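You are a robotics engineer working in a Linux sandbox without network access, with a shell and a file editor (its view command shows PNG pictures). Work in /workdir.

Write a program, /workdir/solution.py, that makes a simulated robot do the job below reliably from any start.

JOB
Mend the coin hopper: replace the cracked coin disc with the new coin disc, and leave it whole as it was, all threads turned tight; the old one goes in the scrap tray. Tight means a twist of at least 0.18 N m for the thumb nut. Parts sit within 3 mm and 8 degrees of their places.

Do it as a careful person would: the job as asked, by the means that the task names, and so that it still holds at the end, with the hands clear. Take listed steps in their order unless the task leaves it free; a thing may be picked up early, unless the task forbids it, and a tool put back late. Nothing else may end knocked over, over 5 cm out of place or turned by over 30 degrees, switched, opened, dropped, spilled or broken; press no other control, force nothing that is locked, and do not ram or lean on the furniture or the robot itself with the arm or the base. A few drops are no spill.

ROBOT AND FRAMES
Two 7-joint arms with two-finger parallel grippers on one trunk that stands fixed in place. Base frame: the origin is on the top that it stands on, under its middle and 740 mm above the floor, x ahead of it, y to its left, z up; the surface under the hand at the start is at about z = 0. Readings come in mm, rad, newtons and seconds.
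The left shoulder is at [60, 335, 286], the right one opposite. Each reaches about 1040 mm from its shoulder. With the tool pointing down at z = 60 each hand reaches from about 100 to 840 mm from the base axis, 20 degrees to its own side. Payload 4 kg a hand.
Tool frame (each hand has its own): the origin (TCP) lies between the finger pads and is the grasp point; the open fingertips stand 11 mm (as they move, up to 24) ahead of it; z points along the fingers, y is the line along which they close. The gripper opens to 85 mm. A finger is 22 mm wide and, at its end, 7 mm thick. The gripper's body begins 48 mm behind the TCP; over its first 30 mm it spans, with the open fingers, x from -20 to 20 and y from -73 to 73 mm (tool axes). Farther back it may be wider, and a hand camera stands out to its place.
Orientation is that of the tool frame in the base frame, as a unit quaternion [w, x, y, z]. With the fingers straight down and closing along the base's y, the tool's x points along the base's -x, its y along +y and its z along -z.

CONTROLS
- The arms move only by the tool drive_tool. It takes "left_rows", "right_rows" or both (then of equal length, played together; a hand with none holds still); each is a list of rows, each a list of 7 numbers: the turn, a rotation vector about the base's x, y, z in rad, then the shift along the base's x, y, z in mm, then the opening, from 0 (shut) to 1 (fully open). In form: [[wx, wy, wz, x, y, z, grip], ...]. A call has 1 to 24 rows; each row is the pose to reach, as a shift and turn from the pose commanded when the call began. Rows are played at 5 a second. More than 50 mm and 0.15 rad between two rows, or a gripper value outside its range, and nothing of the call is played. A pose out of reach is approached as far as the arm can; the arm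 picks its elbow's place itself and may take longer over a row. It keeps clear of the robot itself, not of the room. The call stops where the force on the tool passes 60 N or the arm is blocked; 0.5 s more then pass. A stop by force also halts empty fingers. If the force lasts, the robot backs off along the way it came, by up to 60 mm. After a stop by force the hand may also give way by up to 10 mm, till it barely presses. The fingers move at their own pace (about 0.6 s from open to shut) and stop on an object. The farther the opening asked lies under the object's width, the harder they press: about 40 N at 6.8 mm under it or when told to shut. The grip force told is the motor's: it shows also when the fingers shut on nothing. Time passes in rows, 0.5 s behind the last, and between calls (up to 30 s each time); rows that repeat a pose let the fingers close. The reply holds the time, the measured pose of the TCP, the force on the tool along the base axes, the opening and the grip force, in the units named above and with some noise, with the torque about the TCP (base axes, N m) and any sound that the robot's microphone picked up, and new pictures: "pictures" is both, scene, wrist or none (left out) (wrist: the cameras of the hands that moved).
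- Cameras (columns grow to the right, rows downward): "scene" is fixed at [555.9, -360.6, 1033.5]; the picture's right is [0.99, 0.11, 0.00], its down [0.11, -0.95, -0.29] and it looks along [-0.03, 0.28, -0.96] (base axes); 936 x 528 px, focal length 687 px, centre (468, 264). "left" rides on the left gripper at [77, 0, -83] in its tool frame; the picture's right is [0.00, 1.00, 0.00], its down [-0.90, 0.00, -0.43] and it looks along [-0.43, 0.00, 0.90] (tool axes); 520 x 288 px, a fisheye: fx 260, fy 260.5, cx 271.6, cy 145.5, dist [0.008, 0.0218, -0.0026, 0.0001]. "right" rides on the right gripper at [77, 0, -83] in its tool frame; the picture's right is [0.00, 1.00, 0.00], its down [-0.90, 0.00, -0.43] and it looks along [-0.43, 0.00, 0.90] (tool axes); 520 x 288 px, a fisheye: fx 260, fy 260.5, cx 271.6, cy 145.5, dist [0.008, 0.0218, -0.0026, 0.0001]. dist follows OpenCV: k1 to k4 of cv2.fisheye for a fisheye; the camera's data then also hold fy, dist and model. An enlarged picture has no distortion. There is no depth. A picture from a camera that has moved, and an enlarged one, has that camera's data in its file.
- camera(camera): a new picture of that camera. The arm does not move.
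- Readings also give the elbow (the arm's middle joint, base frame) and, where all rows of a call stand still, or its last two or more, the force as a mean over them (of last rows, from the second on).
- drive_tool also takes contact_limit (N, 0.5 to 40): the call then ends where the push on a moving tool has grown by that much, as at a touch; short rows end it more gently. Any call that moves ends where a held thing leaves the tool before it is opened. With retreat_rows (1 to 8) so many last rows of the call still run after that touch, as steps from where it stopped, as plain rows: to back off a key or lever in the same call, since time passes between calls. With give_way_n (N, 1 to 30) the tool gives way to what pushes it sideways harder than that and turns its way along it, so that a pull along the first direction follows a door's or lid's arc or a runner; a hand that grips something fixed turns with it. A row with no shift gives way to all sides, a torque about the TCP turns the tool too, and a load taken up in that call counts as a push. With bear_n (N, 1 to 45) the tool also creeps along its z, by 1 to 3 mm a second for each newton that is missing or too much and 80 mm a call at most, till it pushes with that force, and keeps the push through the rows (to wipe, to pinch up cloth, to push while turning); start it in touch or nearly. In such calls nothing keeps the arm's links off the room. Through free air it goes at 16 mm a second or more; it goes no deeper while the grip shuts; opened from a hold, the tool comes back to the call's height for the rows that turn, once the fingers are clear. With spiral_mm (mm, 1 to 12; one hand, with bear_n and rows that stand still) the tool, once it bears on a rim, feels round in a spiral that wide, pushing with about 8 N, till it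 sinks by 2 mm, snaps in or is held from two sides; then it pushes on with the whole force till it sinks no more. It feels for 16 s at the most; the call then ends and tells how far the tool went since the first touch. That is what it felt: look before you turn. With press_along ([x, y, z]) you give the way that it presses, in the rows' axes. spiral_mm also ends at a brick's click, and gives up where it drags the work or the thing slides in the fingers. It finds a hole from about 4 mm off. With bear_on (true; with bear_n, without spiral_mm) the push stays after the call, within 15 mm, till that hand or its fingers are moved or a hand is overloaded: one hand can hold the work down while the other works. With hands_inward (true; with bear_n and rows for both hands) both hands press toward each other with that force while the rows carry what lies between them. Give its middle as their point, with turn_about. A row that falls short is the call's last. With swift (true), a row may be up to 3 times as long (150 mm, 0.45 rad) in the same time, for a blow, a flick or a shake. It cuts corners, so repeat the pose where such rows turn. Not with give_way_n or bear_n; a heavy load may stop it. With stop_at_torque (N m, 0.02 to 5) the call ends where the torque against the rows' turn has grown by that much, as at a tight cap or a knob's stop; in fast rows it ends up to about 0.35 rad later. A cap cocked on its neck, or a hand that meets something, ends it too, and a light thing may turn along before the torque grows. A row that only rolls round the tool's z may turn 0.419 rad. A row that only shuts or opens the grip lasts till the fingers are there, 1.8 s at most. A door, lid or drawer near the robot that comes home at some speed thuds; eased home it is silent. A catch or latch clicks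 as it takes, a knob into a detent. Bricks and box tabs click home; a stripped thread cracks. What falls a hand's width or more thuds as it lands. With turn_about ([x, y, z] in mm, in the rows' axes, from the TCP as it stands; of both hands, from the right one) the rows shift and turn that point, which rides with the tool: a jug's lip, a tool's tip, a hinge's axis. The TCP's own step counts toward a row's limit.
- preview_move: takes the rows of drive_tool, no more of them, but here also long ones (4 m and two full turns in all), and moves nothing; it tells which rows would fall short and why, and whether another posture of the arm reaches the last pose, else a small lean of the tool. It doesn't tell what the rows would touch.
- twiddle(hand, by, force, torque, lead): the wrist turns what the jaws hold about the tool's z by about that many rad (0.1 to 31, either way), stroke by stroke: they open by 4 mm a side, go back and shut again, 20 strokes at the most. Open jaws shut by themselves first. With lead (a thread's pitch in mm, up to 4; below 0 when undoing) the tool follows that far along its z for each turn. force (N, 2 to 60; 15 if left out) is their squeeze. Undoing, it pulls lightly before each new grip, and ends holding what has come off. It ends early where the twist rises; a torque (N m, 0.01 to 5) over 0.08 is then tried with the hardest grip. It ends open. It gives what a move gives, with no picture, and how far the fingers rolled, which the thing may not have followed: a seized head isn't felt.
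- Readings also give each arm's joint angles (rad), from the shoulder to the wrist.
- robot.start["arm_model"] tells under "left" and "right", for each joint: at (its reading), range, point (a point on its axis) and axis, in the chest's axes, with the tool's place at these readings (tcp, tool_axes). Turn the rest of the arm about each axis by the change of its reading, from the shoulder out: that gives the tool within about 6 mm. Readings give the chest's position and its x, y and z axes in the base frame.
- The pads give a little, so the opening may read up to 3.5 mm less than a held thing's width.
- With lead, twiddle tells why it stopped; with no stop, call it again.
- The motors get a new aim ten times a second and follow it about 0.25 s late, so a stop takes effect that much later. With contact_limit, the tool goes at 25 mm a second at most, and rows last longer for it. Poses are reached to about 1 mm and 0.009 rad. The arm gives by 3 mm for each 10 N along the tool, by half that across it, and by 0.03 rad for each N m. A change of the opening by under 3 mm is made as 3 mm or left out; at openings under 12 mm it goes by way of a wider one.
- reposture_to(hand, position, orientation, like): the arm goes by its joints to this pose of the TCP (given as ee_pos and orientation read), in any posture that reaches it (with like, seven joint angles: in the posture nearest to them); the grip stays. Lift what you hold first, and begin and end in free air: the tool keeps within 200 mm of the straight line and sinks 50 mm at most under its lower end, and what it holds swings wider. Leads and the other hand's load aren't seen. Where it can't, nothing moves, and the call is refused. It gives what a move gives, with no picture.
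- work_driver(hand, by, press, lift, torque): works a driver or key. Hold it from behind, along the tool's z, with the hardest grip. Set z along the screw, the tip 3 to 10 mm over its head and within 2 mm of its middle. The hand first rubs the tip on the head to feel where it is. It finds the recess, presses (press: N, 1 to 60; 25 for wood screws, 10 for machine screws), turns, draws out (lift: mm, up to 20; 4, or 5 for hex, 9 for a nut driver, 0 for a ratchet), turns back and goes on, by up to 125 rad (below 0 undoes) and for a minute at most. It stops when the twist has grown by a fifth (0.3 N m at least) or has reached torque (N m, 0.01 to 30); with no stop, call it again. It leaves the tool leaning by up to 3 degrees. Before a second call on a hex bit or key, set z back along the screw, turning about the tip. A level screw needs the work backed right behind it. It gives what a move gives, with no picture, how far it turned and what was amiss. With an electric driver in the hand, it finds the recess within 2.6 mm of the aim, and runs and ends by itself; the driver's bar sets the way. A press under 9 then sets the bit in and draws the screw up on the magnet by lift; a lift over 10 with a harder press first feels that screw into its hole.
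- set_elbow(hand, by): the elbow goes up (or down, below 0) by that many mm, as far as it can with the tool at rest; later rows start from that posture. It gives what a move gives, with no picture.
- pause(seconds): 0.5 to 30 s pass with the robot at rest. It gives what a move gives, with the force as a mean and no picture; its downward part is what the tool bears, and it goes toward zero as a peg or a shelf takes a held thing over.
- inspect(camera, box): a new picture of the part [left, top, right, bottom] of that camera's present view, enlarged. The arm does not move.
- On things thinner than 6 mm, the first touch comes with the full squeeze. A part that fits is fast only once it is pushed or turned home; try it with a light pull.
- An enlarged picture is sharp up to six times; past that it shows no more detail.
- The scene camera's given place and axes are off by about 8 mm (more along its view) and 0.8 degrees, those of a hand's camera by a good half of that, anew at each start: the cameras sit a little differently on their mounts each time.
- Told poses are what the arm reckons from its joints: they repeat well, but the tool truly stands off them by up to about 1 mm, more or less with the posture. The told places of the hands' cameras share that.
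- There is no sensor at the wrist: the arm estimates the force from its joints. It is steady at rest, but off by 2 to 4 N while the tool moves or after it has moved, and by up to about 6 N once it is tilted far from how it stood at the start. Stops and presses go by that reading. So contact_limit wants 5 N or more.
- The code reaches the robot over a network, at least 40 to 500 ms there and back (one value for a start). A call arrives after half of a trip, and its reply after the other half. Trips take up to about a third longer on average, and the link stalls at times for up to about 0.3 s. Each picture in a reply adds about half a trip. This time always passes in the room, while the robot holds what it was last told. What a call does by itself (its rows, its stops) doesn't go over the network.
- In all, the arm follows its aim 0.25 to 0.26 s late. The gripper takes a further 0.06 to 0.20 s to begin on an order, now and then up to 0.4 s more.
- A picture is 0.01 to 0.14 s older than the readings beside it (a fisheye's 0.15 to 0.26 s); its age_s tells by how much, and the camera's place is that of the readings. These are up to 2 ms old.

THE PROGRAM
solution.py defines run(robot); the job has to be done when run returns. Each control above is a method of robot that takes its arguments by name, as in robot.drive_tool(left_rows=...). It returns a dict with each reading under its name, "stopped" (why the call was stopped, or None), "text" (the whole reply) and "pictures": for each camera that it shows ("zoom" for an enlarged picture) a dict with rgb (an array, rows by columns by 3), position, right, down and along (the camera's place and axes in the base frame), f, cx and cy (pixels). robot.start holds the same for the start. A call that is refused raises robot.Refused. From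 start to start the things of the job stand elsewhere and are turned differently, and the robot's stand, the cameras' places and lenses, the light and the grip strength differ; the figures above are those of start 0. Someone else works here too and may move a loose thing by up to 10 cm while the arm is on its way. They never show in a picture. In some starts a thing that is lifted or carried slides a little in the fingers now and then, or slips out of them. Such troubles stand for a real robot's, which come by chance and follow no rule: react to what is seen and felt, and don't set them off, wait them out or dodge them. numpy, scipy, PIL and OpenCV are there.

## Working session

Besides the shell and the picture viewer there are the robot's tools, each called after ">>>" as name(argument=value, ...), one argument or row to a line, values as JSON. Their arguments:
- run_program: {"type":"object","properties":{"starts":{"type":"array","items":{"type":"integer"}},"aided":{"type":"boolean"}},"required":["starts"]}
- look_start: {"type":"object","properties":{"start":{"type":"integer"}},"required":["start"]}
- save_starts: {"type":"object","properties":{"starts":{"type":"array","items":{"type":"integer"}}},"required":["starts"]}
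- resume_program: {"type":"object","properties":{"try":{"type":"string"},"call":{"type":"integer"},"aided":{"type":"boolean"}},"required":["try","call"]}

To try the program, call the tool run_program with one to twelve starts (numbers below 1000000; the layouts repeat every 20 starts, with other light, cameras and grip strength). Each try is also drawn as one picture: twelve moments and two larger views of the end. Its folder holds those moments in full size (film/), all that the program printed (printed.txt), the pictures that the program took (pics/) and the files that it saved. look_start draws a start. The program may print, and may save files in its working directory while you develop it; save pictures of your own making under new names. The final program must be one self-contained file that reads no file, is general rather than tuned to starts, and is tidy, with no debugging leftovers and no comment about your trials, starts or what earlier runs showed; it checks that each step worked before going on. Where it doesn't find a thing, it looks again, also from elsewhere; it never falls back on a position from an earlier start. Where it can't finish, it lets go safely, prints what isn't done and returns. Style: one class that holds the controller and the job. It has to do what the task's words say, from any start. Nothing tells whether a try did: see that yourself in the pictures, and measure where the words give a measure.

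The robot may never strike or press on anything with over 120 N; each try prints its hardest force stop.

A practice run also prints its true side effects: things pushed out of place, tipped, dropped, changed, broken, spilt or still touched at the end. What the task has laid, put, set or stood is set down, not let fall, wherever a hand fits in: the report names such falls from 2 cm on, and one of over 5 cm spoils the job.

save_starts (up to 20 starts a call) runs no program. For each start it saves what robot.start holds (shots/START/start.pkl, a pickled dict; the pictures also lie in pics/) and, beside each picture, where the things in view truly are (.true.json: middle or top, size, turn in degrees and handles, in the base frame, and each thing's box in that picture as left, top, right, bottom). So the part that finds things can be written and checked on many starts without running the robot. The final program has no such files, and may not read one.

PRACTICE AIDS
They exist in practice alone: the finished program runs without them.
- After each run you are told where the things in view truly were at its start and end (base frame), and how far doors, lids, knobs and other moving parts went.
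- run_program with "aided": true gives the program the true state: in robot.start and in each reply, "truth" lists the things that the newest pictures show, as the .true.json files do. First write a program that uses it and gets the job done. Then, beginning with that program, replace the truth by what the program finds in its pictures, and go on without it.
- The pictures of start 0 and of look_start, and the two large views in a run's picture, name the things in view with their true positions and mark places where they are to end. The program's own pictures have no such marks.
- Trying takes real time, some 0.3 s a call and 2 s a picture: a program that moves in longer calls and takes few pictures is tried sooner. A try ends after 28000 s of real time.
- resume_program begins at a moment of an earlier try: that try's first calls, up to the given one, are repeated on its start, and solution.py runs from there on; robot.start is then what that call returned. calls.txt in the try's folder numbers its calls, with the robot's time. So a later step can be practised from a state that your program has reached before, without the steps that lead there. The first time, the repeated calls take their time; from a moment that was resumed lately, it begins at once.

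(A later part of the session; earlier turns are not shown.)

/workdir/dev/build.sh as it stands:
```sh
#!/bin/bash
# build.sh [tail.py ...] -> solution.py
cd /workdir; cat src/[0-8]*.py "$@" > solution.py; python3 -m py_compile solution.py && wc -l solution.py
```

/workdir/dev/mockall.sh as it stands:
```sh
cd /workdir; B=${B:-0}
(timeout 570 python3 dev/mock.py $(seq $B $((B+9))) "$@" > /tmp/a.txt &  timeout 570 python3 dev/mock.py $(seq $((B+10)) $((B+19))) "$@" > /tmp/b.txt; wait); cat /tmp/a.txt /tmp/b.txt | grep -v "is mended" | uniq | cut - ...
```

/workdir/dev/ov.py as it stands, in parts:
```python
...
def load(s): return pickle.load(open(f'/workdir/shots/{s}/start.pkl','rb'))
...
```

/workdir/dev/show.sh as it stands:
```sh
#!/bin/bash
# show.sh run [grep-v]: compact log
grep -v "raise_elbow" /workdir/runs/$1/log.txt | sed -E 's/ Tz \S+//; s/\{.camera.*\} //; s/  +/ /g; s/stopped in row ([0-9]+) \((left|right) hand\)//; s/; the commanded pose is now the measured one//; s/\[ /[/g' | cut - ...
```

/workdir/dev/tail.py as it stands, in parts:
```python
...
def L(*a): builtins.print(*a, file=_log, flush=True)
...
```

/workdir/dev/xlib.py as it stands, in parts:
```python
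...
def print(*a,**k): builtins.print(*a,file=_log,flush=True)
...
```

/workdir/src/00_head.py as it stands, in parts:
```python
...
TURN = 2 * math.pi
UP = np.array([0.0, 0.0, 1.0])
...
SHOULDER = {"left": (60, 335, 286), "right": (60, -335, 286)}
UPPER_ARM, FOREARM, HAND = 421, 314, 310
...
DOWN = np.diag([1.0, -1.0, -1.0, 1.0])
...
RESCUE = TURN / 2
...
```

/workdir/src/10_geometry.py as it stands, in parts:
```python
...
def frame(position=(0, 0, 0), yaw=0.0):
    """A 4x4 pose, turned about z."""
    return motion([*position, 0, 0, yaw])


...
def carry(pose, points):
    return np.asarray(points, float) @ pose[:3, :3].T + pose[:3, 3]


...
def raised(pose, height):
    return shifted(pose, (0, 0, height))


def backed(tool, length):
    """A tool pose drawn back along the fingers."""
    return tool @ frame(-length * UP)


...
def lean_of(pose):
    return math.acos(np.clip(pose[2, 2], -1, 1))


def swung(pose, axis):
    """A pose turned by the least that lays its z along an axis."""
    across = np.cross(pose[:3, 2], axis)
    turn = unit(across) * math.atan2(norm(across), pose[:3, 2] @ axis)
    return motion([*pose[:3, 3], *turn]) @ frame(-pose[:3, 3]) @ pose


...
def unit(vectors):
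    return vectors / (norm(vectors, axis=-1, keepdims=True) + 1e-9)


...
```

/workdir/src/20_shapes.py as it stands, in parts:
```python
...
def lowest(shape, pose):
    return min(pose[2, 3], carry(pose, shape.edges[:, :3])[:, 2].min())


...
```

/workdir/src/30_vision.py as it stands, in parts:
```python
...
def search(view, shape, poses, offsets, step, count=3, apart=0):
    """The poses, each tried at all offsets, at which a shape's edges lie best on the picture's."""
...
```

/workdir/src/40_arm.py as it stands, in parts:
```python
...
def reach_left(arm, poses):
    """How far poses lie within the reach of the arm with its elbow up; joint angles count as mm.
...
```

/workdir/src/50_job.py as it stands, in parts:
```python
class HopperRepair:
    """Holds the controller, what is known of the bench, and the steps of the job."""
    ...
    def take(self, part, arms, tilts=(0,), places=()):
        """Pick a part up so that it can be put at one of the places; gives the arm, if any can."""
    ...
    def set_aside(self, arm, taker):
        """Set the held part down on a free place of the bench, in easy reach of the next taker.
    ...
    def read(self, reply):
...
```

```bash
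cd /workdir && cat > dev/exer.py <<'E'

# ======================= EXERCISE (experiments only) =======================
_resting = resting; _force = [None]
def resting(part, hold):
    if _force[0] is None: return _resting(part, hold)
    pose = frame(-(DOWN @ hold)[:3, 3]) @ DOWN @ hold; lean = _force[0]
    pose = swung(pose, math.cos(lean) * UP + math.sin(lean) * unit(pose[:3, 2] * (1, 1, 0)))
    return raised(pose, -lowest(part.shape, pose))
_attempt = HopperRepair.attempt
def attempt(self, title, step, arguments):
    _attempt(self, title, step, arguments)
    if title in ('take off the first thumb nut', 'take off the spindle cap'):
        part = arguments[0]; q = TURN / 8
        for tilts, lean in (((q, -q), 2 * q), ((RESCUE,), None), ((3 * q, -3 * q), 4 * q), (tuple(np.radians([160, -160])), None)):
            def one():
                _force[0] = None
                arm = self.take(part, [self.main], tilts)
                L('>>> EXER', part.name, np.degrees(tilts), lean, arm and arm.width, math.degrees(lean_of(part.pose)))
                if arm:
                    _force[0] = lean
                    try: self.set_aside(arm, arm)
                    finally: _force[0] = None
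            _attempt(self, 'exercise', one, ())
HopperRepair.attempt = attempt
E
bash dev/build.sh && B=60 bash dev/mockall.sh; bash dev/build.sh dev/tail.py dev/exer.py
```

```text
1864 solution.py
== 60 right [27.1, 13.4] t 656 cpu 9 reach 16 parks ['[446. 257.]']
== 61 right [12.8, 12.6] t 680 cpu 8 leaf(38,129,r,10,0.2) reach 8 parks ['[452. 296.]']
== 62 right [14.5, 13.0] t 673 cpu 9 reach 16 parks ['[446. 257.]']
== 63 left [8.1, inf] t 645 cpu 10 leaf(31,1,r,5,0.1) reach 1 parks ['[ 454. -335.]']
== 64 left [6.0, 13.1] t 699 cpu 9 reach 15 parks ['[ 406. -524.]']
== 65 right [27.1, 12.9] t 669 cpu 9 reach 16 parks ['[446. 257.]'] view scrap tray 0.44
      down right cracked coin disc [828. 148.] 40
== 66 right [inf, 10.6] t 868 cpu 11 leaf(30,177,r,7,-0.2) reach 8 parks ['[ 88. 728.]']
== 67 left [16.8, 25.8] t 926 cpu 9 leaf(33,188,l,10,0.1) reach (-32, 1, 'right') parks ['[  88. -728.]', '[  88. -728.]']
== 68 right [12.9, 6.2] t 705 cpu 8 reach 33 parks ['[446. 257.]']
== 69 right [14.2, 7.5] t 705 cpu 9 trunk(31,173,r,12,-0.1) leaf(26,125,r,10,-0.1) reach 7 parks ['[ 88. 728.]']
== 70 right [19.8, 6.1] t 688 cpu 9 reach 28 parks ['[446. 257.]']
== 71 left [12.8, 12.8] t 677 cpu 8 reach 9 parks ['[ 406. -524.]']
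== 72 right [12.8, 6.7] t 687 cpu 9 leaf(35,271,r,1,-0.1) arm(26,271,r,17,-0.1) reach 16 parks ['[452. 296.]']
== 73 left [21.3, 32.8] t 987 cpu 18 trunk(28,284,l,0,0.1) leaf(16,455,l,0,0.0) reach -1 parks ['[  88. -728.]', '[  88. -728.]'] roll 3.09 right call 1 roll 3.06 right call 1
== 74 right [19.8, 6.0] t 698 cpu 9 reach 37 parks ['[446. 257.]']
== 75 left [13.3, 15.8] t 714 cpu 9 trunk(37,166,l,6,0.1) reach -1 parks ['[ 436. -219.]']
== 76 left [12.9, 12.9] t 674 cpu 8 reach 3 parks ['[ 446. -413.]']
== 77 right [12.9, 12.8] t 681 cpu 8 reach 9 parks ['[446. 257.]']
== 78 right [19.8, 18.6] t 658 cpu 8 reach 1 parks ['[446. 257.]', '[452. 296.]']
== 79 right [inf, 25.9] t 873 cpu 10 trunk(16,229,r,13,-0.2) reach 30 parks ['[ 88. 728.]']
1953 solution.py
```

>>> run_program(
  starts=[68,70,61,64],
  aided=true,
)

```text
start 68: the program ran to its end; ended at 1297 s after 660 calls; force stops 0; side effects: none; picture: runs/045_start68/film.png
truly, at the start (base frame, mm): coin disc middle [612.0, 49.0, 10.0], turned 73.0 degrees; stirrer middle [400.0, -20.0, 72.0], turned 0.0 degrees; hopper bowl middle [400.0, -20.0, 81.0], turned 0.0 degrees; spindle cap middle [400.0, -20.0, 89.0], turned 0.0 degrees; thumb nut middle [312.0, -20.0, 67.0], turned 0.0 degrees; thumb nut middle [488.0, -20.0, 67.0], turned 0.0 degrees; cracked coin disc middle [400.0, -20.0, 56.0], turned 0.0 degrees; scrap top [563.0, -200.0, 4.0], turned 74.0 degrees; coin hopper leaflet middle [428.0, 274.0, 133.0], turned 10.0 degrees; scrap tray middle [563.0, -200.0, 18.0], turned 74.0 degrees
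truly, at the end (base frame, mm): coin disc middle [400.0, -20.0, 56.0], turned 90.0 degrees; stirrer middle [400.0, -20.0, 72.0], turned 0.0 degrees; hopper bowl middle [400.0, -19.0, 81.0], turned 0.0 degrees; spindle cap middle [400.0, -20.0, 89.0], turned -22.0 degrees; thumb nut middle [312.0, -20.0, 67.0], turned -88.0 degrees; thumb nut middle [488.0, -20.0, 67.0], turned -14.0 degrees; cracked coin disc middle [564.0, -199.0, 14.0], turned -16.0 degrees; scrap top [563.0, -200.0, 4.0], turned 74.0 degrees; coin hopper leaflet middle [428.0, 274.0, 133.0], turned 10.0 degrees; scrap tray middle [563.0, -200.0, 18.0], turned 74.0 degrees
Trouble: the spindle cap slipped out of the fingers.
Trouble: the fingers aren't on the spindle cap as they should be.
The hopper is mended.
t 1297 calls 660 pics 97 cpu 202 main right

start 70: the program ran to its end; ended at 1446 s after 659 calls; force stops 0; side effects: none; picture: runs/045_start70/film.png
truly, at the start (base frame, mm): coin disc middle [697.0, -134.0, 10.0], turned -76.0 degrees; stirrer middle [400.0, -20.0, 72.0], turned 0.0 degrees; hopper bowl middle [400.0, -20.0, 81.0], turned 0.0 degrees; spindle cap middle [400.0, -20.0, 89.0], turned 0.0 degrees; thumb nut middle [312.0, -20.0, 67.0], turned 0.0 degrees; thumb nut middle [488.0, -20.0, 67.0], turned 0.0 degrees; cracked coin disc middle [400.0, -20.0, 56.0], turned 0.0 degrees; scrap top [642.0, 32.0, 4.0], turned 79.0 degrees; coin hopper leaflet middle [464.0, 249.0, 133.0], turned -7.0 degrees
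truly, at the end (base frame, mm): coin disc middle [400.0, -20.0, 56.0], turned -90.0 degrees; stirrer middle [400.0, -20.0, 72.0], turned 0.0 degrees; hopper bowl middle [400.0, -19.0, 81.0], turned 0.0 degrees; spindle cap middle [400.0, -20.0, 89.0], turned -9.0 degrees; thumb nut middle [312.0, -20.0, 67.0], turned -85.0 degrees; thumb nut middle [488.0, -20.0, 67.0], turned -19.0 degrees; cracked coin disc middle [643.0, 33.0, 14.0], turned -11.0 degrees; scrap top [642.0, 32.0, 4.0], turned 79.0 degrees; coin hopper leaflet middle [464.0, 249.0, 133.0], turned -7.0 degrees; scrap tray middle [642.0, 32.0, 18.0], turned 79.0 degrees
Trouble: the right arm falls short.
The hopper is mended.
t 1446 calls 659 pics 103 cpu 254 main right

start 61: the program ran to its end; ended at 1658 s after 736 calls; force stops 0; side effects: none; picture: runs/045_start61/film.png
truly, at the start (base frame, mm): coin disc middle [567.0, 58.0, 10.0], turned 40.0 degrees; stirrer middle [400.0, -20.0, 72.0], turned 0.0 degrees; hopper bowl middle [400.0, -20.0, 81.0], turned 0.0 degrees; spindle cap middle [400.0, -20.0, 89.0], turned 0.0 degrees; thumb nut middle [312.0, -20.0, 67.0], turned 0.0 degrees; thumb nut middle [488.0, -20.0, 67.0], turned 0.0 degrees; cracked coin disc middle [400.0, -20.0, 56.0], turned 0.0 degrees; scrap top [724.0, -44.0, 4.0], turned -26.0 degrees; coin hopper leaflet middle [455.0, 282.0, 133.0], turned -15.0 degrees
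truly, at the end (base frame, mm): coin disc middle [400.0, -20.0, 56.0], turned 90.0 degrees; stirrer middle [400.0, -20.0, 72.0], turned 0.0 degrees; hopper bowl middle [400.0, -19.0, 81.0], turned 0.0 degrees; spindle cap middle [400.0, -20.0, 89.0], turned -117.0 degrees; thumb nut middle [312.0, -20.0, 67.0], turned -137.0 degrees; thumb nut middle [488.0, -20.0, 67.0], turned -176.0 degrees; cracked coin disc middle [715.0, -48.0, 14.0], turned -26.0 degrees; scrap top [724.0, -44.0, 4.0], turned -26.0 degrees; coin hopper leaflet middle [455.0, 282.0, 133.0], turned -15.0 degrees; scrap tray middle [724.0, -44.0, 18.0], turned -26.0 degrees
Trouble: the first thumb nut slipped out of the fingers.
Trouble: the spindle cap slipped out of the fingers.
The hopper is mended.
t 1658 calls 736 pics 115 cpu 329 main right

start 64: the program ran to its end; ended at 474 s after 204 calls; force stops 0; side effects: none; picture: runs/045_start64/film.png
truly, at the start (base frame, mm): coin disc middle [492.0, -174.0, 10.0], turned 172.0 degrees; stirrer middle [400.0, -20.0, 72.0], turned 0.0 degrees; hopper bowl middle [400.0, -20.0, 81.0], turned 0.0 degrees; spindle cap middle [400.0, -20.0, 89.0], turned 0.0 degrees; thumb nut middle [312.0, -20.0, 67.0], turned 0.0 degrees; thumb nut middle [488.0, -20.0, 67.0], turned 0.0 degrees; cracked coin disc middle [400.0, -20.0, 56.0], turned 0.0 degrees; scrap top [675.0, 91.0, 4.0], turned 0.0 degrees; coin hopper leaflet middle [289.0, 172.0, 133.0], turned -1.0 degrees
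truly, at the end (base frame, mm): coin disc middle [492.0, -174.0, 10.0], turned 172.0 degrees; stirrer middle [400.0, -20.0, 72.0], turned 0.0 degrees; hopper bowl middle [400.0, -20.0, 81.0], turned 0.0 degrees; spindle cap middle [400.0, -20.0, 89.0], turned 0.0 degrees; thumb nut middle [209.0, -68.0, 9.0], turned 145.0 degrees; thumb nut middle [377.0, -189.0, 9.0], turned -36.0 degrees; cracked coin disc middle [400.0, -20.0, 56.0], turned 0.0 degrees; scrap top [675.0, 91.0, 4.0], turned 0.0 degrees; coin hopper leaflet middle [285.0, 168.0, 133.0], turned 0.0 degrees; scrap tray middle [675.0, 91.0, 18.0], turned 0.0 degrees
Trouble: the left arm falls short.
Trouble: the left arm falls short.
Trouble: the left arm falls short.
Trouble: the left arm falls short.
Trouble: the left arm falls short.
Trouble: the left arm falls short.
Trouble: the left arm falls short.
Trouble: the left arm falls short.
Trouble: the left arm falls short.
Stopped: too many tries to take off the second thumb nut. Not done: take off the second thumb nut; take off the bowl; take off the spindle cap; take off the stirrer; lay the cracked disc in the scrap tray; fit the new coin disc; fit the stirrer; fit the spindle cap; fit the bowl; fit the first thumb nut; fit the second thumb nut; clear the hands
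t 474 calls 204 pics 28 cpu 84 main left
```

```bash
cd /workdir && for r in 68 70 61 64; do echo == $r; grep -n "EXER\|Trouble" runs/045_start$r/log.txt | cut -c1-130 | uniq -f1 | head -14; done; W=190 bash dev/show.sh 045_start64 | grep -n "" | sed -n '/Done: exercise/h;$p' | tail -1;  W=210 bash dev/show.sh 045_start64 | grep -B14 -A8 -m1 "Trouble"
```

```text
== 68
88:>>> EXER first thumb nut [ 45. -45.] 1.5707963267948966 27.8 0.0
109:>>> EXER first thumb nut [180.] None 16.6 89.8064186974077
128:>>> EXER first thumb nut [ 135. -135.] 3.141592653589793 28.1 92.53552068776106
156:>>> EXER first thumb nut [ 160. -160.] None 27.8 175.73482073560135
338:>>> EXER spindle cap [ 45. -45.] 1.5707963267948966 21.5 0.0
360:>>> EXER spindle cap [180.] None 18.9 91.60695904619796
379:>>> EXER spindle cap [ 135. -135.] 3.141592653589793 21.5 89.99890218614826
398:>>> EXER spindle cap [ 160. -160.] None 21.8 179.9287200504053
449:>>> Trouble: the spindle cap slipped out of the fingers.
566:>>> Trouble: the fingers aren't on the spindle cap as they should be.
== 70
88:>>> EXER first thumb nut [ 45. -45.] 1.5707963267948966 26.9 0.0
109:>>> EXER first thumb nut [180.] None 16.6 89.80705797586609
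129:>>> EXER first thumb nut [ 135. -135.] 3.141592653589793 28.2 89.9260977119689
159:>>> EXER first thumb nut [ 160. -160.] None 27.5 177.8719325415195
238:>>> Trouble: the right arm falls short.
358:>>> EXER spindle cap [ 45. -45.] 1.5707963267948966 22.1 0.0
380:>>> EXER spindle cap [180.] None 18.9 89.95752240294972
400:>>> EXER spindle cap [ 135. -135.] 3.141592653589793 21.8 88.9246342776975
429:>>> EXER spindle cap [ 160. -160.] None 22.1 179.9293517480683
== 61
67:>>> Trouble: the first thumb nut slipped out of the fingers.
82:>>> EXER first thumb nut [ 45. -45.] 1.5707963267948966 26.7 0.0
103:>>> EXER first thumb nut [180.] None 16.8 90.0037547819892
132:>>> EXER first thumb nut [ 135. -135.] 3.141592653589793 27.6 90.00531138249579
160:>>> EXER first thumb nut [ 160. -160.] None 28.0 179.15544945101308
346:>>> EXER spindle cap [ 45. -45.] 1.5707963267948966 21.6 8.537736462515939e-07
369:>>> EXER spindle cap [180.] None 18.8 89.40372332471824
389:>>> EXER spindle cap [ 135. -135.] 3.141592653589793 22.0 89.83720914332115
455:>>> EXER spindle cap [ 160. -160.] None 22.0 179.92592420195757
532:>>> Trouble: the spindle cap slipped out of the fingers.
== 64
86:>>> EXER first thumb nut [ 45. -45.] 1.5707963267948966 27.8 0.0
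137:>>> EXER first thumb nut [180.] None 16.6 89.99916782251243
151:>>> EXER first thumb nut [ 135. -135.] 3.141592653589793 None 86.07663835945607
153:>>> EXER first thumb nut [ 160. -160.] None None 86.07663835945607
230:>>> Trouble: the left arm falls short.
237:>>> Stopped: too many tries to take off the second thumb nut. Not done: take off the second thumb nut; take off the bowl; take off the spindle cap; take off the stirrer; lay the cracked disc
178 436s l take_off/take/set_jaws 1 [371. -237.5 25.2] r1.01 l0.79 sw0.23 j1.6,1.1,0.3 e [-0.2 -0. -0.3] F [-0.4, -0.6, -2.1] w 28.1 g 44.1 
179 437s l take_off/take/slide 3 [371.1 -237.3 69.8] r1.01 l0.78 sw0.20 j1.6,1.0,0.3 e [-0.1 0.2 -0.7] F [0.0, -1.5, -2.9] w 28.1 g 43.6 
180 438s r go_aloft/take_route/follow 3 [361.3 -589.6 400.2] r2.60 l0.00 sw0.01 j-0.7,0.2,0.0 e [-0. -0.8 0.2] F [0.0, 0.3, -0.8] w 85.1 g 0.1 
181 441s l travel/take_route/follow 7 [369.1 -228.3 66.1] r0.43 l0.46 sw-0.15 j1.1,0.8,-0.2 e [-0.6 -0.2 -0.2] F [-0.4, -0.9, -1.2] w 28.1 g 44.1 
182 443s l travel/take_route/follow 7 [368.1 -218.3 62.8] r-0.15 l0.14 sw-0.57 j0.7,1.0,-0.7 e [-0.1 0.5 -0. ] F [0.0, -3.5, -1.2] w 28.1 g 43.9 
184 447s l travel/take_route/follow 7 [367.1 -209.7 59.2] r-0.71 l0.19 sw-0.09 j1.1,1.1,-0.1 e [0.4 -0.2 -0.1] F [1.2, -0.7, -1.9] w 28.1 g 44.0 
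185 449s l travel/take_route/follow 7 [365.4 -200.5 56.2] r-1.29 l0.51 sw-0.05 j1.3,1.1,-0.0 e [0.4 -0.2 0.4] F [-0.2, -1.3, -1.0] w 28.1 g 43.2 
186 451s l travel/take_route/follow 8 [363.6 -192. 52.9] r-1.78 l0.78 sw0.07 j1.5,1.1,0.1 e [0. 0.3 0.1] F [0.4, -0.1, -3.8] w 28.1 g 43.7 
187 inspect set_down/check_hold/zoom pic 28
 HOLD first thumb nut share 0.98/1.02 [10.3 0.2 28.1] lean 0.0 err [-1.6 0.2 -0.8] yaw -0.0 tilt 0
188 453s l set_aside/set_down/slide 2 {'contact_limit': 9} [363.7 -192.5 35.9] r-1.78 l0.78 sw0.07 j1.5,1.1,0.1 e [0.1 0.1 -0.3] F [-1.2, -2.3, -1.7] w 28.1 g 43.5 
189 455s l set_down/lower/slide 4 {'contact_limit': 6} [364.2 -192.9 26.3] r-1.78 l0.78 sw0.07 j1.5,1.1,0.1 e [0.6 -0.3 3.1] F [0.7, -0.1, 0.1] w 28.1 g 44.0 STOP : the force on the tool changed by as much as w
190 456s l set_down/release/set_jaws 1 [363.1 -193.3 26.1] r-1.78 l0.78 sw0.07 j1.5,1.1,0.1 e [-1.1 -0.4 -0.2] F [-0.2, -0.2, -0.4] w 34.8 g 0.0 
191 457s l set_down/release/slide 4 [350.7 -196.4 49. ] r-1.76 l0.78 sw0.06 j1.5,1.1,0.1 e [5.3 2.8 -14.1] F [-1.8, -1.3, -2.9] w 34.8 g 0.1 
>>> Trouble: the left arm falls short.
192 459s l _run_code/recover/slide 4 [351.9 -196.3 72.4] r-1.76 l0.78 sw-0.48 j1.2,1.1,-0.5 e [1.2 0.1 -36.6] F [-0.7, -1.9, -2.0] w 34.8 g 0.1 
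>>> Trouble: the left arm falls short.
193 460s l _run_code/recover/slide 4 [351.8 -196.3 72.1] r-1.76 l0.78 sw-0.48 j1.2,1.1,-0.5 e [-0.1 0. -60.3] F [-0.7, -1.9, -2.1] w 34.8 g 0.0 
>>> Trouble: the left arm falls short.
194 461s l _run_code/recover/slide 4 [351.8 -196.4 72.1] r-1.76 l0.78 sw-0.48 j1.2,1.1,-0.5 e [0. -0.1 -60. ] F [-0.7, -1.9, -2.1] w 34.8 g 0.1 
>>> Trouble: the left arm falls short.
195 462s l _run_code/recover/slide 4 [351.8 -196.3 72.2] r-1.76 l0.78 sw-0.48 j1.2,1.1,-0.5 e [0. 0.1 -59.9] F [-0.7, -1.9, -2.0] w 34.8 g 0.1 
>>> Trouble: the left arm falls short.
```

View /workdir/runs/045_start64/film.png

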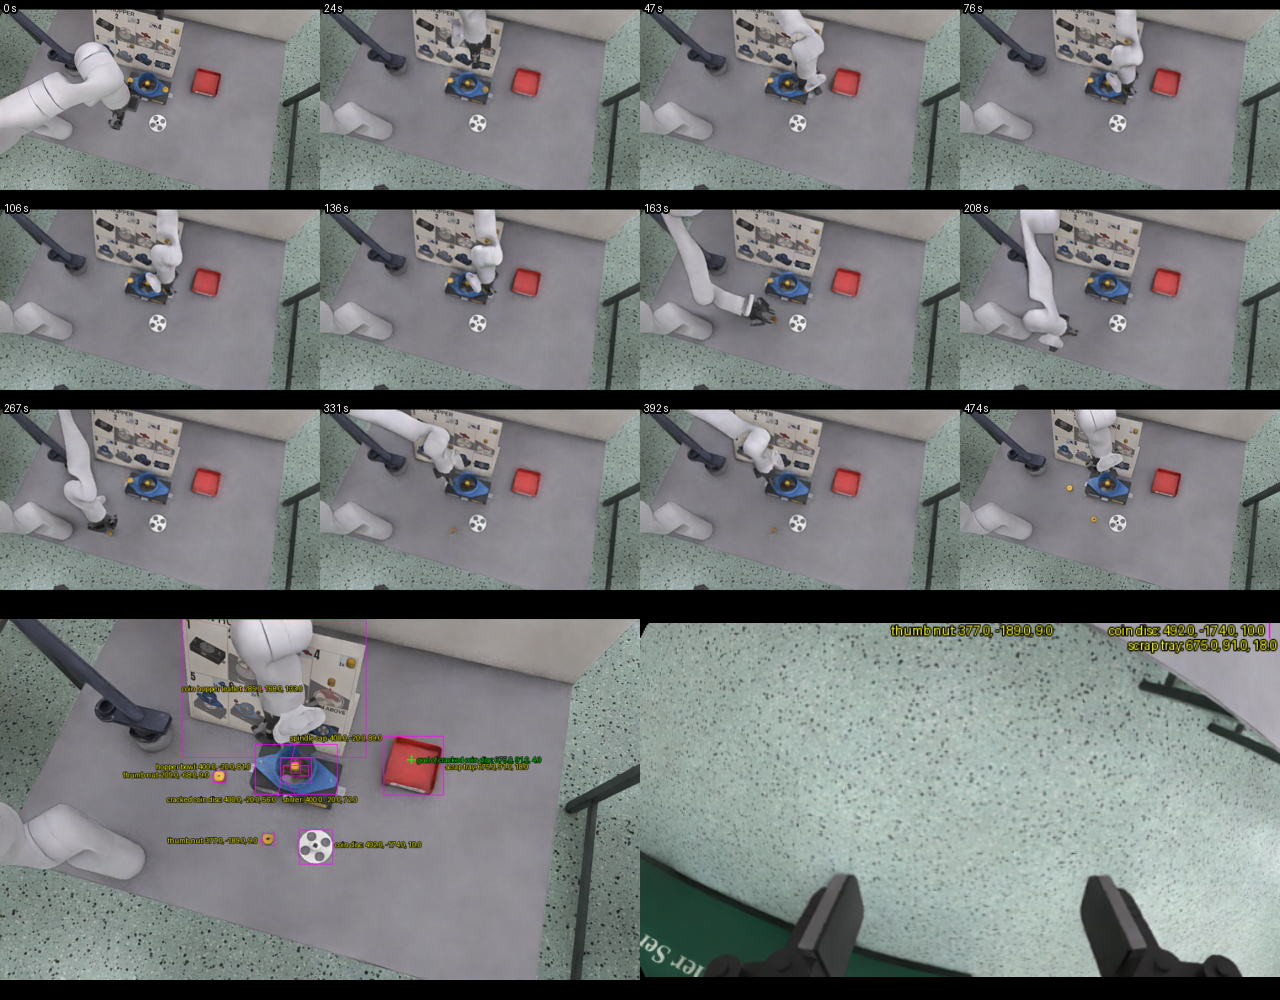

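```bash
cd /workdir && grep -n "^19[0-3] " runs/045_start64/log.txt | cut -c150-700; sed -n '190,193p' runs/045_start64/calls.txt | cut -c1-300; W=230 bash dev/show.sh 045_start70 | grep -B4 -A4 -m1 "Trouble"; python - <<'E'
import pickle,numpy as np
s=pickle.load(open('/workdir/shots/64/start.pkl','rb'))
m=s['arm_model']['left']
print(m if not isinstance(m,dict) else {k:(v if k!='joints' else None) for k,v in m.items()})
for j in m['joints']: print(j)
E
```

```text
w 34.8 g 0.0 
w 34.8 g 0.1 
2 w 34.8 g 0.1 
1 w 34.8 g 0.0 
190 455.8 s drive_tool
191 456.9 s drive_tool
192 459.2 s drive_tool
193 460.0 s drive_tool
191 499s r travel/take_route/follow 8 [602.8 -123.1 72.7] r2.13 l0.78 sw0.42 j0.1,1.4,-0.4 e [-0.1 -0.3 -0.6] F [-0.2, -0.6, -0.2] w 34.9 g 0.1 
192 inspect measure/sight/zoom pic 34
 SIGHT first thumb nut share 0.87/0.62 cpu 6.5 [591.9 -114.7 16.9] 22.9 lean 178.7 err [-0.1 0.5 -0.6] yaw -0.0 tilt 180
193 507s r take/descend/slide 2 [614.1 -132.1 53.3] r2.16 l0.79 sw0.51 j0.1,1.5,-0.4 e [-4.2 2.6 6.6] F [-0.5, -1.1, 0.1] w 34.9 g 0.1 
>>> Trouble: the right arm falls short.
194 508s r _run_code/recover/slide 4 [612.1 -131.9 112.9] r2.16 l0.79 sw0.79 j0.0,1.5,-0.7 e [-2. 0.2 -0.4] F [0.2, -1.6, -0.4] w 34.9 g 0.1 
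195 513s r travel/take_route/follow 16 [604.3 -123.6 93.6] r0.68 l0.20 sw0.13 j0.2,0.8,-0.2 e [0.1 0.3 0.3] F [0.6, -1.1, 0.7] w 34.9 g 0.0 
196 517s r travel/take_route/follow 17 [596.6 -116.3 75.4] r-0.70 l0.36 sw-0.12 j0.3,1.1,0.2 e [-0.1 0.3 0.5] F [-0.2, 0.0, 0.3] w 34.9 g 0.0 
197 inspect measure/sight/zoom pic 35
{'at': [0.01344, 0.20979, -0.4653, 1.42401, 0.0918, 1.52978, 2.66634], 'range': [[-3.05433, 3.05433], [-2.19911, 2.19911], [-3.05433, 3.05433], [0.03491, 2.53073], [-3.05433, 3.05433], [-2.04204, 2.04204], [-3.05433, 3.05433]], 'point': [[60.0, 330.0, -128.3], [60.1, 335.4, 0.0], [104.0, 341.2, 205.8], [144.9, 334.9, 412.2], [327.3, 234.2, 404.2], [421.4, 185.8, 399.8], [421.2, 185.3, 232.4]], 'axis': [[0.0, 0.0, -1.0], [0.0135, 0.9999, 0.0], [0.2082, -0.0028, 0.9781], [0.4509, 0.8877, -0.0934], [0.8891, -0.4559, -0.0411], [0.4562, 0.8899, -0.0019], [-0.0009, -0.0016, -1.0]], 'slides': [False, False, False, False, False, False, False], 'tcp': [421.1, 185.1, 90.3], 'tool_axes': [[-1.0, -0.0015, 0.0009], [-0.0015, 1.0, -0.0016], [-0.0009, -0.0016, -1.0]]}Traceback (most recent call last):
  File "<stdin>", line 5, in <module>
KeyError: 'joints'
```

```bash
cd /workdir && cat > dev/probe.py <<'E'

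def run(robot):
    J = HopperRepair.__new__(HopperRepair)
    J.arms = {name: Record(name=name, shoulder=np.array(place, float), side=-np.sign(place[1])) for name, place in SHOULDER.items()}
    J.read(robot.start)
    print([l for l in robot.start['text'].split('\n') if 'reach' in l])
    arm = min(J.arms.values(), key=lambda a: a.pose[2, 3])
    print(arm.name, arm.joints, arm.elbow, arm.pose[:3].round(3).tolist())
    print('model', reach_left(arm, np.array([arm.pose, backed(arm.pose, 28), raised(arm.pose, 45)])).round(), norm(carry(arm.pose, (0, 0, -HAND)) - arm.shoulder))
    for sh in ((0, 0, 30), tuple(-28 * arm.pose[:3, 2])):
        print(robot.preview_move(**{arm.name + '_rows': [[0, 0, 0, *map(float, sh), 0.4]]})['text'][:400])
E
bash dev/build.sh dev/probe.py
```

```text
1875 solution.py
```

>>> resume_program(
  try="045_start64",
  call=191,
)

```text
start 64: the program ran to its end; ended at 457 s after 2 calls; force stops 0; side effects: none; picture: runs/046_start64/film.png
truly, at the start (base frame, mm): coin disc middle [492.0, -174.0, 10.0], turned 172.0 degrees; stirrer middle [400.0, -20.0, 72.0], turned 0.0 degrees; hopper bowl middle [400.0, -20.0, 81.0], turned 0.0 degrees; spindle cap middle [400.0, -20.0, 89.0], turned 0.0 degrees; thumb nut middle [312.0, -20.0, 67.0], turned 0.0 degrees; thumb nut middle [488.0, -20.0, 67.0], turned 0.0 degrees; cracked coin disc middle [400.0, -20.0, 56.0], turned 0.0 degrees; scrap top [675.0, 91.0, 4.0], turned 0.0 degrees; coin hopper leaflet middle [289.0, 172.0, 133.0], turned -1.0 degrees
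truly, at the end (base frame, mm): coin disc middle [492.0, -174.0, 10.0], turned 172.0 degrees; stirrer middle [400.0, -20.0, 72.0], turned 0.0 degrees; hopper bowl middle [400.0, -20.0, 81.0], turned 0.0 degrees; spindle cap middle [400.0, -20.0, 89.0], turned 0.0 degrees; thumb nut middle [209.0, -68.0, 9.0], turned 145.0 degrees; thumb nut middle [377.0, -189.0, 9.0], turned -36.0 degrees; cracked coin disc middle [400.0, -20.0, 56.0], turned 0.0 degrees; scrap top [675.0, 91.0, 4.0], turned 0.0 degrees; coin hopper leaflet middle [285.0, 168.0, 133.0], turned 0.0 degrees; scrap tray middle [675.0, 91.0, 18.0], turned 0.0 degrees
['left hand out of reach, approached as far as the arm can: row 2 (row 2: the arm would meet the other arm; short by 16.0 mm and 0.0 rad)']
left [1.48, 1.082, 0.105, 1.241, 0.766, 1.126, 0.951] [ 99.  -40.1 483. ] [[-0.674, -0.312, 0.67, 350.8], [-0.217, 0.95, 0.224, -196.3], [-0.706, 0.006, -0.708, 48.9]]
model [72. 76. 75.] 606.7956175998435
left hand would fall short: row 1 (row 1: the arm would meet the other arm; short by 10.0 mm and 0.0 rad; another posture of the arm reaches the last pose)
left hand would fall short: row 1 (row 1: the arm would meet the other arm; short by 28.0 mm and 0.0 rad; no clear posture reaches the last pose from here; it does with the tool turned by [-0.175, -0.052, -0.192] rad about the base axes)
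```

>>> resume_program(
  try="045_start70",
  call=193,
)

```text
start 70: the program ran to its end; ended at 507 s after 2 calls; force stops 0; side effects: none; picture: runs/047_start70/film.png
truly, at the start (base frame, mm): coin disc middle [697.0, -134.0, 10.0], turned -76.0 degrees; stirrer middle [400.0, -20.0, 72.0], turned 0.0 degrees; hopper bowl middle [400.0, -20.0, 81.0], turned 0.0 degrees; spindle cap middle [400.0, -20.0, 89.0], turned 0.0 degrees; thumb nut middle [312.0, -20.0, 67.0], turned 0.0 degrees; thumb nut middle [488.0, -20.0, 67.0], turned 0.0 degrees; cracked coin disc middle [400.0, -20.0, 56.0], turned 0.0 degrees; scrap top [642.0, 32.0, 4.0], turned 79.0 degrees; coin hopper leaflet middle [464.0, 249.0, 133.0], turned -7.0 degrees
truly, at the end (base frame, mm): 
['right hand out of reach, approached as far as the arm can: row 1 (row 1: joint 6 at its end (1 is at the shoulder); short by 8.0 mm and 0.0 rad)']
right [0.066, 1.541, -0.367, 0.143, -0.213, 2.025, 2.288] [ 480.  -308.1  301. ] [[-0.571, 0.592, -0.569, 614.1], [0.408, 0.806, 0.429, -132.0], [0.712, 0.013, -0.702, 53.6]]
model [-11. -19. -22.] 733.887227128404
every row is in reach
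right hand would fall short: row 1 (row 1: joint 6 at its end (1 is at the shoulder); short by 26.0 mm and 0.0 rad; no clear posture reaches the last pose from here; it does with the tool turned by [0.0, -0.227, -0.14] rad about the base axes)
```

```bash
cd /workdir && W=200 bash dev/show.sh 045_start64 | awk '$3=="l"' | python3 -c "
import sys,re
for l in sys.stdin:
    m=re.search(r'j(-?[\d.]+),(-?[\d.]+),(-?[\d.]+).*F \[(.*?)\]',l)
    F=[float(x) for x in m[4].split(',')]
    if float(m[2])>=1.3 or (max(map(abs,F))>7 and 'follow' in l): print(l[:170])
" | grep -v '^$' | head -20; grep -c . runs/045_start64/log.txt; for r in runs/04[13]_*; do grep -oE " [lr] .* j-?[0-9.]+,-?[0-9.]+" $r/log.txt | sed -E 's/.* j(.*),(.*)/\2/' | sort -n | tail -1; done | tr '\n' ' '
```

```text
79 193s l travel/take_route/follow 7 [308.2 -265.5 67.2] r1.18 l0.50 sw-0.13 j1.0,1.3,-0.1 e [-0.4 0.8 -0.6] F [0.1, -1.0, 1.1] w 28.5 g 0.0 
252
1.2 1.2 1.3 1.3 1.2 1.2 1.2 1.2 1.0 1.0 1.2 1.2 1.3 1.2 1.3 1.2 1.2 1.3 1.3 1.2 1.1 1.0 1.3 1.2 
```

```bash
cd /workdir && ls runs/043_start270 | head; cat dev/mock.py | cut -c1-220
```

```text
calls.txt
film
film.png
log.txt
pics
printed.txt
solution.py
exec(open('/workdir/dev/dl.py').read())
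import traceback
class Refused(Exception): pass
def world_of(s):
    T=truth0(s); g=lambda n:[t for t in T if t['name']==n]
    P=lambda t,z:frame((*t.get('centre',t.get('top'))[:2],z),math.radians(t['yaw']))
    W={}
    H=P(g('hopper bowl')[0],0)
    L=g('coin hopper leaflet')[0]; L=P(L,0)@frame((0,-96,0))
    if carry(inv(H),L[:3,3])[1]<0: H=H@frame(yaw=math.pi)
    W['hopper']=H; W['leaflet']=L
    TR={13:(19,-157),15:(79,-120),19:(224,-189)}
    tr=g('scrap'); W['scrap tray']=P(tr[0],0) if tr else frame((*TR[s%20],0))
    W['new coin disc']=P(g('coin disc')[0],0)
    for n,k,x in (('cracked coin disc','disc',0),('stirrer','stirrer',0),('spindle cap','cap',0),('bowl','bowl',0),('first thumb nut','nut',88),('second thumb nut','nut',-88)):
        W[n]=H@frame((x,0,SEAT[k]))
    return W
class Mock:
    Refused=Refused
    def __init__(s,n,seed=None):
        s.start=pickle.load(open(f'/workdir/shots/{n if os.path.exists("/workdir/shots/%d"%n) else n%20}/start.pkl','rb')); s.W=world_of(n); s.t=0; s.calls=0; s.pics=0
        s.unfit={}; s.A={}; s.log=[]; s.warn=[]; s.things={t.name:t for t in vars(make_things()).values()}
        for a in SHOULDER:
            w,x,y,z=s.start[a+'_orientation']
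            s.A[a]=Record(name=a,shoulder=np.array(SHOULDER[a],float),pose=motion([*s.start[a+'_ee_pos'],*Rotation.from_quat([x,y,z,w]).as_rotvec()]),width=85,held=None,hold=None,roll=s.start[a+'_joint angles'][6]*(1 if 
        s.thread={'first thumb nut':0,'second thumb nut':0}; s.minroom={}; s.minreach=(1e3,); s.trace=[]
    def reply(s,stopped=None,text=''):
        r={'stopped':stopped,'text':text,'t':s.t,'pictures':{}}; s.calls+=1; s.t+=0.3
        for a,A in s.A.items():
            q=Rotation.from_matrix(A.pose[:3,:3]).as_quat()
            _,m,u,sd=elbow_circle(A,A.pose[None])
            r.update({a+'_ee_pos':list(A.pose[:3,3]),a+'_orientation':[q[3],*q[:3]],a+'_grip_width':A.width,a+'_torque':[0,0,A.tz],a+'_wrist_force':[0,0,0],a+'_joint angles':[0,.5,0,0,0,0]+[A.roll*(1 if a=='right' else -
        return r
    def pause(s,seconds): s.t+=seconds; return s.reply()
    def reposture_to(s,**k): s.t+=5; return s.reply()
    def set_elbow(s,hand,by): s.t+=1.5; s.A[hand].swing=s.A[hand].swing*.5; return s.reply()
    def support(s,name,pose):
        k=s.things[name].kind; H=s.W['hopper']; p=carry(inv(H),pose[:3,3])
        if k=='nut':
            if min(norm(p[:2]-(x,0)) for x in (88,-88))<3: return 64
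        elif norm(p[:2])<3: return SEAT[k]
        if np.abs(carry(inv(s.W['scrap tray']),pose[:3,3])[:2]).max()<60: return 4
        return 0
    def drive_tool(s,left_rows=None,right_rows=None,**o):
        A=s.A['left' if left_rows else 'right']; rows=np.array(left_rows or right_rows)
        assert 1<=len(rows)<=24,len(rows)
        P0=A.pose.copy(); prev=P0; stopped=None; text=''; s.t+=0.5
        for r in rows:
            P=motion([0,0,0,*r[:3]])@P0; P[:3,3]=P0[:3,3]+r[3:6]
            d=gap(P,prev); w=turn_between(prev,P); pure=norm(np.cross(w,P[:3,2]))<0.01
            assert d<=50 and norm(w)<=(0.419 if pure else 0.15),(d,w)
            s.t+=max(.2,d/25 if 'contact_limit' in o else 0)
            op=r[6]*85
            if A.held and op>s.things[A.held].width+1:
                n=A.held; A.held=None; A.tz=0
                drop=s.W[n][2,3]-s.support(n,s.W[n])
                if drop>3 and s.thread.get(n,99)>6: s.warn.append(f'drop {n} {drop:.0f}')
            if not A.held:
                for n,t in s.things.items():
                    if t.width and op<t.width-1<A.width:
                        tip=carry(inv(s.W[n])@A.pose,(0,0,24))
                        if abs(norm(tip[:2])-t.aside)<(12 if abs(A.pose[2,2])<.99 else 4) and abs(tip[2]-t.tips)<(9 if abs(A.pose[2,2])<.99 or t.kind=='nut' else 5) and not (n in('cracked coin disc','new coin disc','stir
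                            A.held=n; A.hold=inv(A.pose)@s.W[n]; break
            A.width=s.things[A.held].width if A.held else op
            if A.held:
                n=A.held; Q=P@A.hold
                if n in s.thread and s.support(n,s.W[n])==64 and s.W[n][2,3]<=64.5 and (s.thread[n]<6 or w[2]<-.01):
                    s.thread[n]=min(s.thread[n],6)+w[2]/TURN
                    if s.thread[n]<=0: s.thread[n]=0; A.tz=0.45 if op<5 else 0.25
                    s.W[n][2,3]=58+min(6,s.thread[n])
                    if P[2,3]-prev[2,3]>1 and abs(w[2])<.01 and s.thread[n]<6:
                        stopped='force'; 
                        if 'contact_limit' not in o: s.warn.append('pull on nut')
                    A.hold=inv(P)@s.W[n]
                else:
                    z=s.support(n,Q)
                    if Q[2,3]<z-1e-6 and P[2,3]<prev[2,3]:
                        if 'contact_limit' not in o and Q[2,3]<z-1: s.warn.append(f'ram {n} {Q[2,3]-z:.1f}')
                        P=raised(P,z-Q[2,3]); stopped='force' if o else None
                        if n=='spindle cap' and o.get('contact_limit',0)>13: text='heard: snap'
                    s.W[n]=P@A.hold
            A.pose=P; prev=P
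            c=coordinates_of(A,P[None])[0]; dr=wrap(c[3]-A.roll); A.roll+=dr; A.swing=np.clip(A.swing+.5*dr,-1.35,1.35)
            if abs(A.roll)>3.05: s.warn.append(f'roll {A.roll:.2f} {A.name} call {s.calls}')
            rl=reach_left(A,P[None])[0]; s.minreach=min(s.minreach,(round(rl),s.calls,A.name))
            B=s.A['left' if A.name=='right' else 'right']
            mb,rb=body_balls(B,B.pose[None],B.width,(0,))
            sol=trunk_solids()+[placed(b,s.W[n]) for n,t in s.things.items() for b in t.bulk if n in('leaflet',)]+[block(ORIGIN,m,m,r_) for m,r_ in zip(mb[0],rb)] if s.check else []
            if sol:
                m,r_=body_balls(A,P[None],A.width,(A.swing,A.swing) if abs(A.swing)<.3 else (-abs(A.swing),abs(A.swing)))
                for key,so in (('trunk',sol[:6]),('leaf',sol[6:8]+[block(s.W['hopper'],(-700,455,0),(700,500,900))]),('arm',sol[8:])):
                    d_=(distance(so,m)-r_)[0]; s.minroom[key]=min(s.minroom.get(key,(1e3,)),(round(d_.min()),s.calls,A.name[0],int(d_.argmin()),round(float(A.swing),1)))
            s.trace.append((s.calls,A.name,P[:3,3].copy(),A.roll))
            if stopped: break
        r=s.reply(stopped,text)
        if o.get('bear_n',0)>25 and not A.held: r['heard']='snap'
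        return r
    check=True
class Sim(HopperRepair):
    def cam(self,camera):
        v=Record(**vars(self.cameras[camera].lens))
        if camera in self.arms: v.told=self.arms[camera].pose@self.arms[camera].mount
        v.pose=v.told; return v
    def picture(self,camera): self.robot.pics+=1; self.robot.t+=.4; return self.cam(camera)
    def shown(self,thing,camera):
        v=self.cam(camera); P=self.robot.W[thing.name]; pts=carry(P,thing.shape.edges[::5,:3])
        ok=inside(v,project(v,pts))&(carry(inv(v.pose),pts)[:,2]>0)
        if camera=='scene':
            for a in self.arms.values():
                rays=pts[:,None]+(v.pose[:3,3]-pts)[:,None]*np.linspace(0,.8,30)[:,None]
                ok&=distance(self.arm_solids(a),rays).min(1)>0
        else:
            a=self.arms[camera]; rays=pts[:,None]+(v.pose[:3,3]-pts)[:,None]*np.linspace(0,.9,40)[:,None]
            ok&=distance(finger_blocks(a.pose,a.width),rays).min(1)>0
        return ok.mean()
    def spot(self,thing,camera,view,places):
        if self.shown(thing,camera)>.5:
            thing.pose,thing.seen_by,thing.sureness=self.robot.W[thing.name].copy(),camera,1; return True
        return False
    def spot_leaflet(self,views):
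        self.things.leaflet.pose,self.things.leaflet.seen_by=self.robot.W['leaflet'],'scene'; return True
    def sight(self,thing,camera,pose,reach,freedom=LYING):
        P=self.robot.W[thing.name].copy(); self.robot.pics+=1; self.robot.t+=.4
        sh=self.shown(thing,camera)
        if thing.shape.period: P=P@frame(yaw=round(wrap(yaw_of(pose)-yaw_of(P))/thing.shape.period)*thing.shape.period)
        else: P=P@frame(yaw=wrap(yaw_of(pose)-yaw_of(P)))
        if sh<.5: self.robot.warn.append(f'view {thing.name} {sh:.2f}')
        return self.cam(camera),Record(pose=P,share=1,shown=sh) if sh>.3 and norm((P-pose)[:2,3])<reach+2 else None
    def unfitness(self,arm):
        c=super().unfitness(arm); self.robot.unfit[arm.name[0]]=round(float(c),1)
        return c-float(os.environ.get('BIAS_'+arm.name[0].upper(),0))
    def check_hold(self,arm,most_lean): self.robot.pics+=1; self.robot.t+=.4
    def attempt(self,title,step,arguments):
        t=time.process_time(); c=self.robot.calls; t0=self.robot.t
        if self.robot.mover: self.robot.mover(title)
        super().attempt(title,step,arguments)
        self.robot.log.append((title,round(time.process_time()-t,1),self.robot.calls-c,round(self.robot.t-t0)))
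    def set_down(self,arm,place):
        self.robot.log.append(('   down',arm.name,arm.held.name,place[:2,3].round(),round(math.degrees(lean_of(arm.pose@DOWN)))))
        super().set_down(arm,place)
    def park(self,arm,*busy):
        super().park(arm,*busy); self.robot.log.append(('park',self.robot.calls,arm.name,arm.pose[:3,3].round(),self.coordinates(arm)[[0,1,3]].round(1)))
    def travel(self,arm,goal,opening=None):
        try: super().travel(arm,goal,opening)
        except InterruptedError:
            if '-d' in sys.argv:
                print([f.name for f in traceback.extract_stack()[-5:]],arm.name,arm.held and arm.held.name,self.coordinates(arm),coordinates_of(arm,goal[None]),arm.pose[:3,3],goal[:3,3])
                P=np.array([arm.pose,goal]); print(reach_left(arm,P)); print(self.clearance(arm,P,self.solids()+self.arm_solids(self.other(arm)),36).round())
                print({t.name:t.pose[:2,3] for t in vars(self.things).values()}); sys.argv.remove('-d')
            raise
Mock.mover=None
if __name__=='__main__':
    import io,contextlib
    verbose='-v' in sys.argv
    for n in [int(a) for a in sys.argv[1:] if a.isdigit()]:
        R=Mock(n); J=Sim(R); out=io.StringIO(); t=time.process_time()
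        if '-m' in sys.argv:
            rng=np.random.default_rng(n)
            def mover(title):
                for key,name in (('fit the new','new coin disc'),('lay the','scrap tray'),('fit the stirrer','stirrer'),('fit the bowl','bowl'),('fit the first','first thumb nut')):
                    if title.startswith(key) and rng.random()<.5:
                        for _ in range(50):
                            a=rng.uniform(0,TURN); P=frame(rng.uniform(40,100)*np.array([math.cos(a),math.sin(a),0]))@R.W[name]@frame(yaw=rng.uniform(-.5,.5))
                            sol=trunk_solids()+[placed(b,R.W[m]) for m,t_ in R.things.items() if m!=name for b in t_.bulk]+[drum(R.W['scrap tray'],60,0,30)]*(name!='scrap tray')
                            if distance(sol,carry(P,outline(R.things[name]))).min()>12: R.W[name]=P; R.log.append(('   moved',name,P[:2,3].round())); break
            R.mover=mover
        with contextlib.redirect_stdout(out):
            try: J.run()
            except Exception: print(traceback.format_exc())
        print(f'== {n} {J.main and J.main.name} {list(R.unfit.values())} t {R.t:.0f} cpu {time.process_time()-t:.0f}',*[f'{k}{v}'.replace("'","").replace(" ","") for k,v in R.minroom.items() if v[0]<40],'reach',R.minreac
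        print('\n'.join(l for l in out.getvalue().split('\n') if l and not l.startswith('Done')))
        for l in R.log:
            if verbose or '-p' in sys.argv and l[0]=='park' or l[0].startswith('   ') and (l[0]=='   moved' or l[1]!=J.main.name or l[4]>25): print('  ',*l)
```

```bash
cd /workdir && W=175 bash dev/show.sh 045_start68 | grep -B7 "Trouble"; echo; W=175 bash dev/show.sh 045_start61 | grep -B7 "Trouble: the spindle"
```

```text
357 inspect measure/sight/zoom pic 64
 SIGHT spindle cap share 1.00/0.54 cpu 5.0 [638.8 -66.1 18.3] 118.8 lean 179.9 err [-0.2 -0.1 -1.2] yaw -0.0 tilt 180
358 771s r take/descend/slide 2 [631.8 -79. 55.1] r0.64 l0.35 sw0.13 j0.2,0.9,-0.1 e [0.1 -0.2 0.2] F [1.3, 0.7, 0.1] w 35.5 g 0.0 
359 773s r descend/lower/slide 8 {'contact_limit': 8} [637.2 -70.2 28.9] r0.64 l0.35 sw0.14 j0.2,0.9,-0.2 e [0.8 0.2 0.3] F [1.2, -1.8, 0.2] w 35.5 g 0.0 
360 774s r take_off/take/set_jaws 1 [636.8 -70.3 28.4] r0.64 l0.35 sw0.14 j0.2,0.9,-0.2 e [0.4 0.1 -0.2] F [1.0, -1.0, 0.3] w 21.8 g 42.0 
361 775s r take_off/take/slide 3 [636.3 -70.1 74. ] r0.64 l0.35 sw0.13 j0.2,0.8,-0.1 e [-0.1 0.3 0.4] F [0.7, 0.7, -0.3] w 21.8 g 41.7 
362 777s r travel/take_route/follow 3 [637.2 -71.4 54.1] r0.61 l0.35 sw0.11 j0.2,0.9,-0.1 e [-0.3 -0.5 0. ] F [1.3, 0.2, -0.2] w 0.0 g 33.9 STOP : the held thing left the tool
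>>> Trouble: the spindle cap slipped out of the fingers.
--
450 899s r travel/take_route/follow 6 [183.6 -19.9 138.5] r1.01 l0.01 sw0.27 j0.7,0.4,-0.6 e [-0. -0. 0.2] F [1.2, -0.3, 0.4] w 35.5 g 0.0 
452 902s r travel/take_route/follow 4 [183.2 -20.2 71.8] r1.01 l0.00 sw0.21 j0.9,0.5,-0.4 e [-0.4 -0.3 -0.2] F [0.2, 1.4, 0.9] w 35.5 g 0.1 
454 inspect measure/sight/zoom pic 82
 SIGHT spindle cap share 0.98/0.82 cpu 0.2 [184.4 -20. -0. ] -173.5 lean 0.0 err [0.4 0. -0.5] yaw 0.0 tilt 0
455 904s r take/descend/slide 2 [184. -19.8 54.8] r1.01 l0.00 sw0.09 j1.1,0.5,-0.1 e [-0.4 0.2 -0.2] F [-1.1, 0.7, 1.9] w 35.5 g 0.2 
456 906s r descend/lower/slide 7 {'contact_limit': 8} [184. -19.7 26.9] r1.01 l0.00 sw0.08 j1.1,0.6,-0.1 e [-0.4 0.3 -0.1] F [0.0, 0.3, 1.7] w 35.5 g 0.1 
457 907s r fetch/take/set_jaws 1 [184.4 -19.8 27. ] r1.01 l0.00 sw0.08 j1.1,0.6,-0.1 e [-0. 0.2 0. ] F [0.0, 0.9, 2.2] w 0.0 g 33.7 
>>> Trouble: the fingers aren't on the spindle cap as they should be.

427 1024s r travel/take_route/follow 6 [187.9 77.5 73.3] r2.10 l0.35 sw0.13 j1.0,0.7,-0.2 e [-0.7 0.3 0.1] F [1.7, 0.7, 0.7] w 35.6 g 0.0 
428 inspect measure/sight/zoom pic 76
 SIGHT spindle cap share 1.00/0.55 cpu 5.0 [183.8 75.9 18.2] 114.9 lean 179.9 err [-0.2 -0.2 -1.3] yaw 0.0 tilt 180
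429 1030s r take/descend/slide 2 [198.6 79. 54.9] r2.12 l0.35 sw0.14 j1.0,0.8,-0.2 e [0.6 -0.1 0.1] F [1.7, 0.1, 2.3] w 35.6 g 0.1 
430 1033s r descend/lower/slide 8 {'contact_limit': 8} [188.3 77.1 28.8] r2.10 l0.35 sw0.15 j1.0,0.8,-0.2 e [-0.4 0.1 0.3] F [2.0, -0.1, 2.0] w 35.6 g 0.0 
431 1034s r take_off/take/set_jaws 1 [188.5 77. 28.9] r2.10 l0.35 sw0.15 j1.0,0.8,-0.2 e [-0.2 0. 0.4] F [2.1, -0.2, 2.3] w 22.0 g 41.0 
432 1035s r take_off/take/slide 3 [188.7 77.1 74.1] r2.10 l0.35 sw0.13 j1.0,0.7,-0.2 e [0. 0.1 0.6] F [1.8, -0.1, -0.1] w 0.0 g 33.0 STOP : the held thing left the tool
>>> Trouble: the spindle cap slipped out of the fingers.
```

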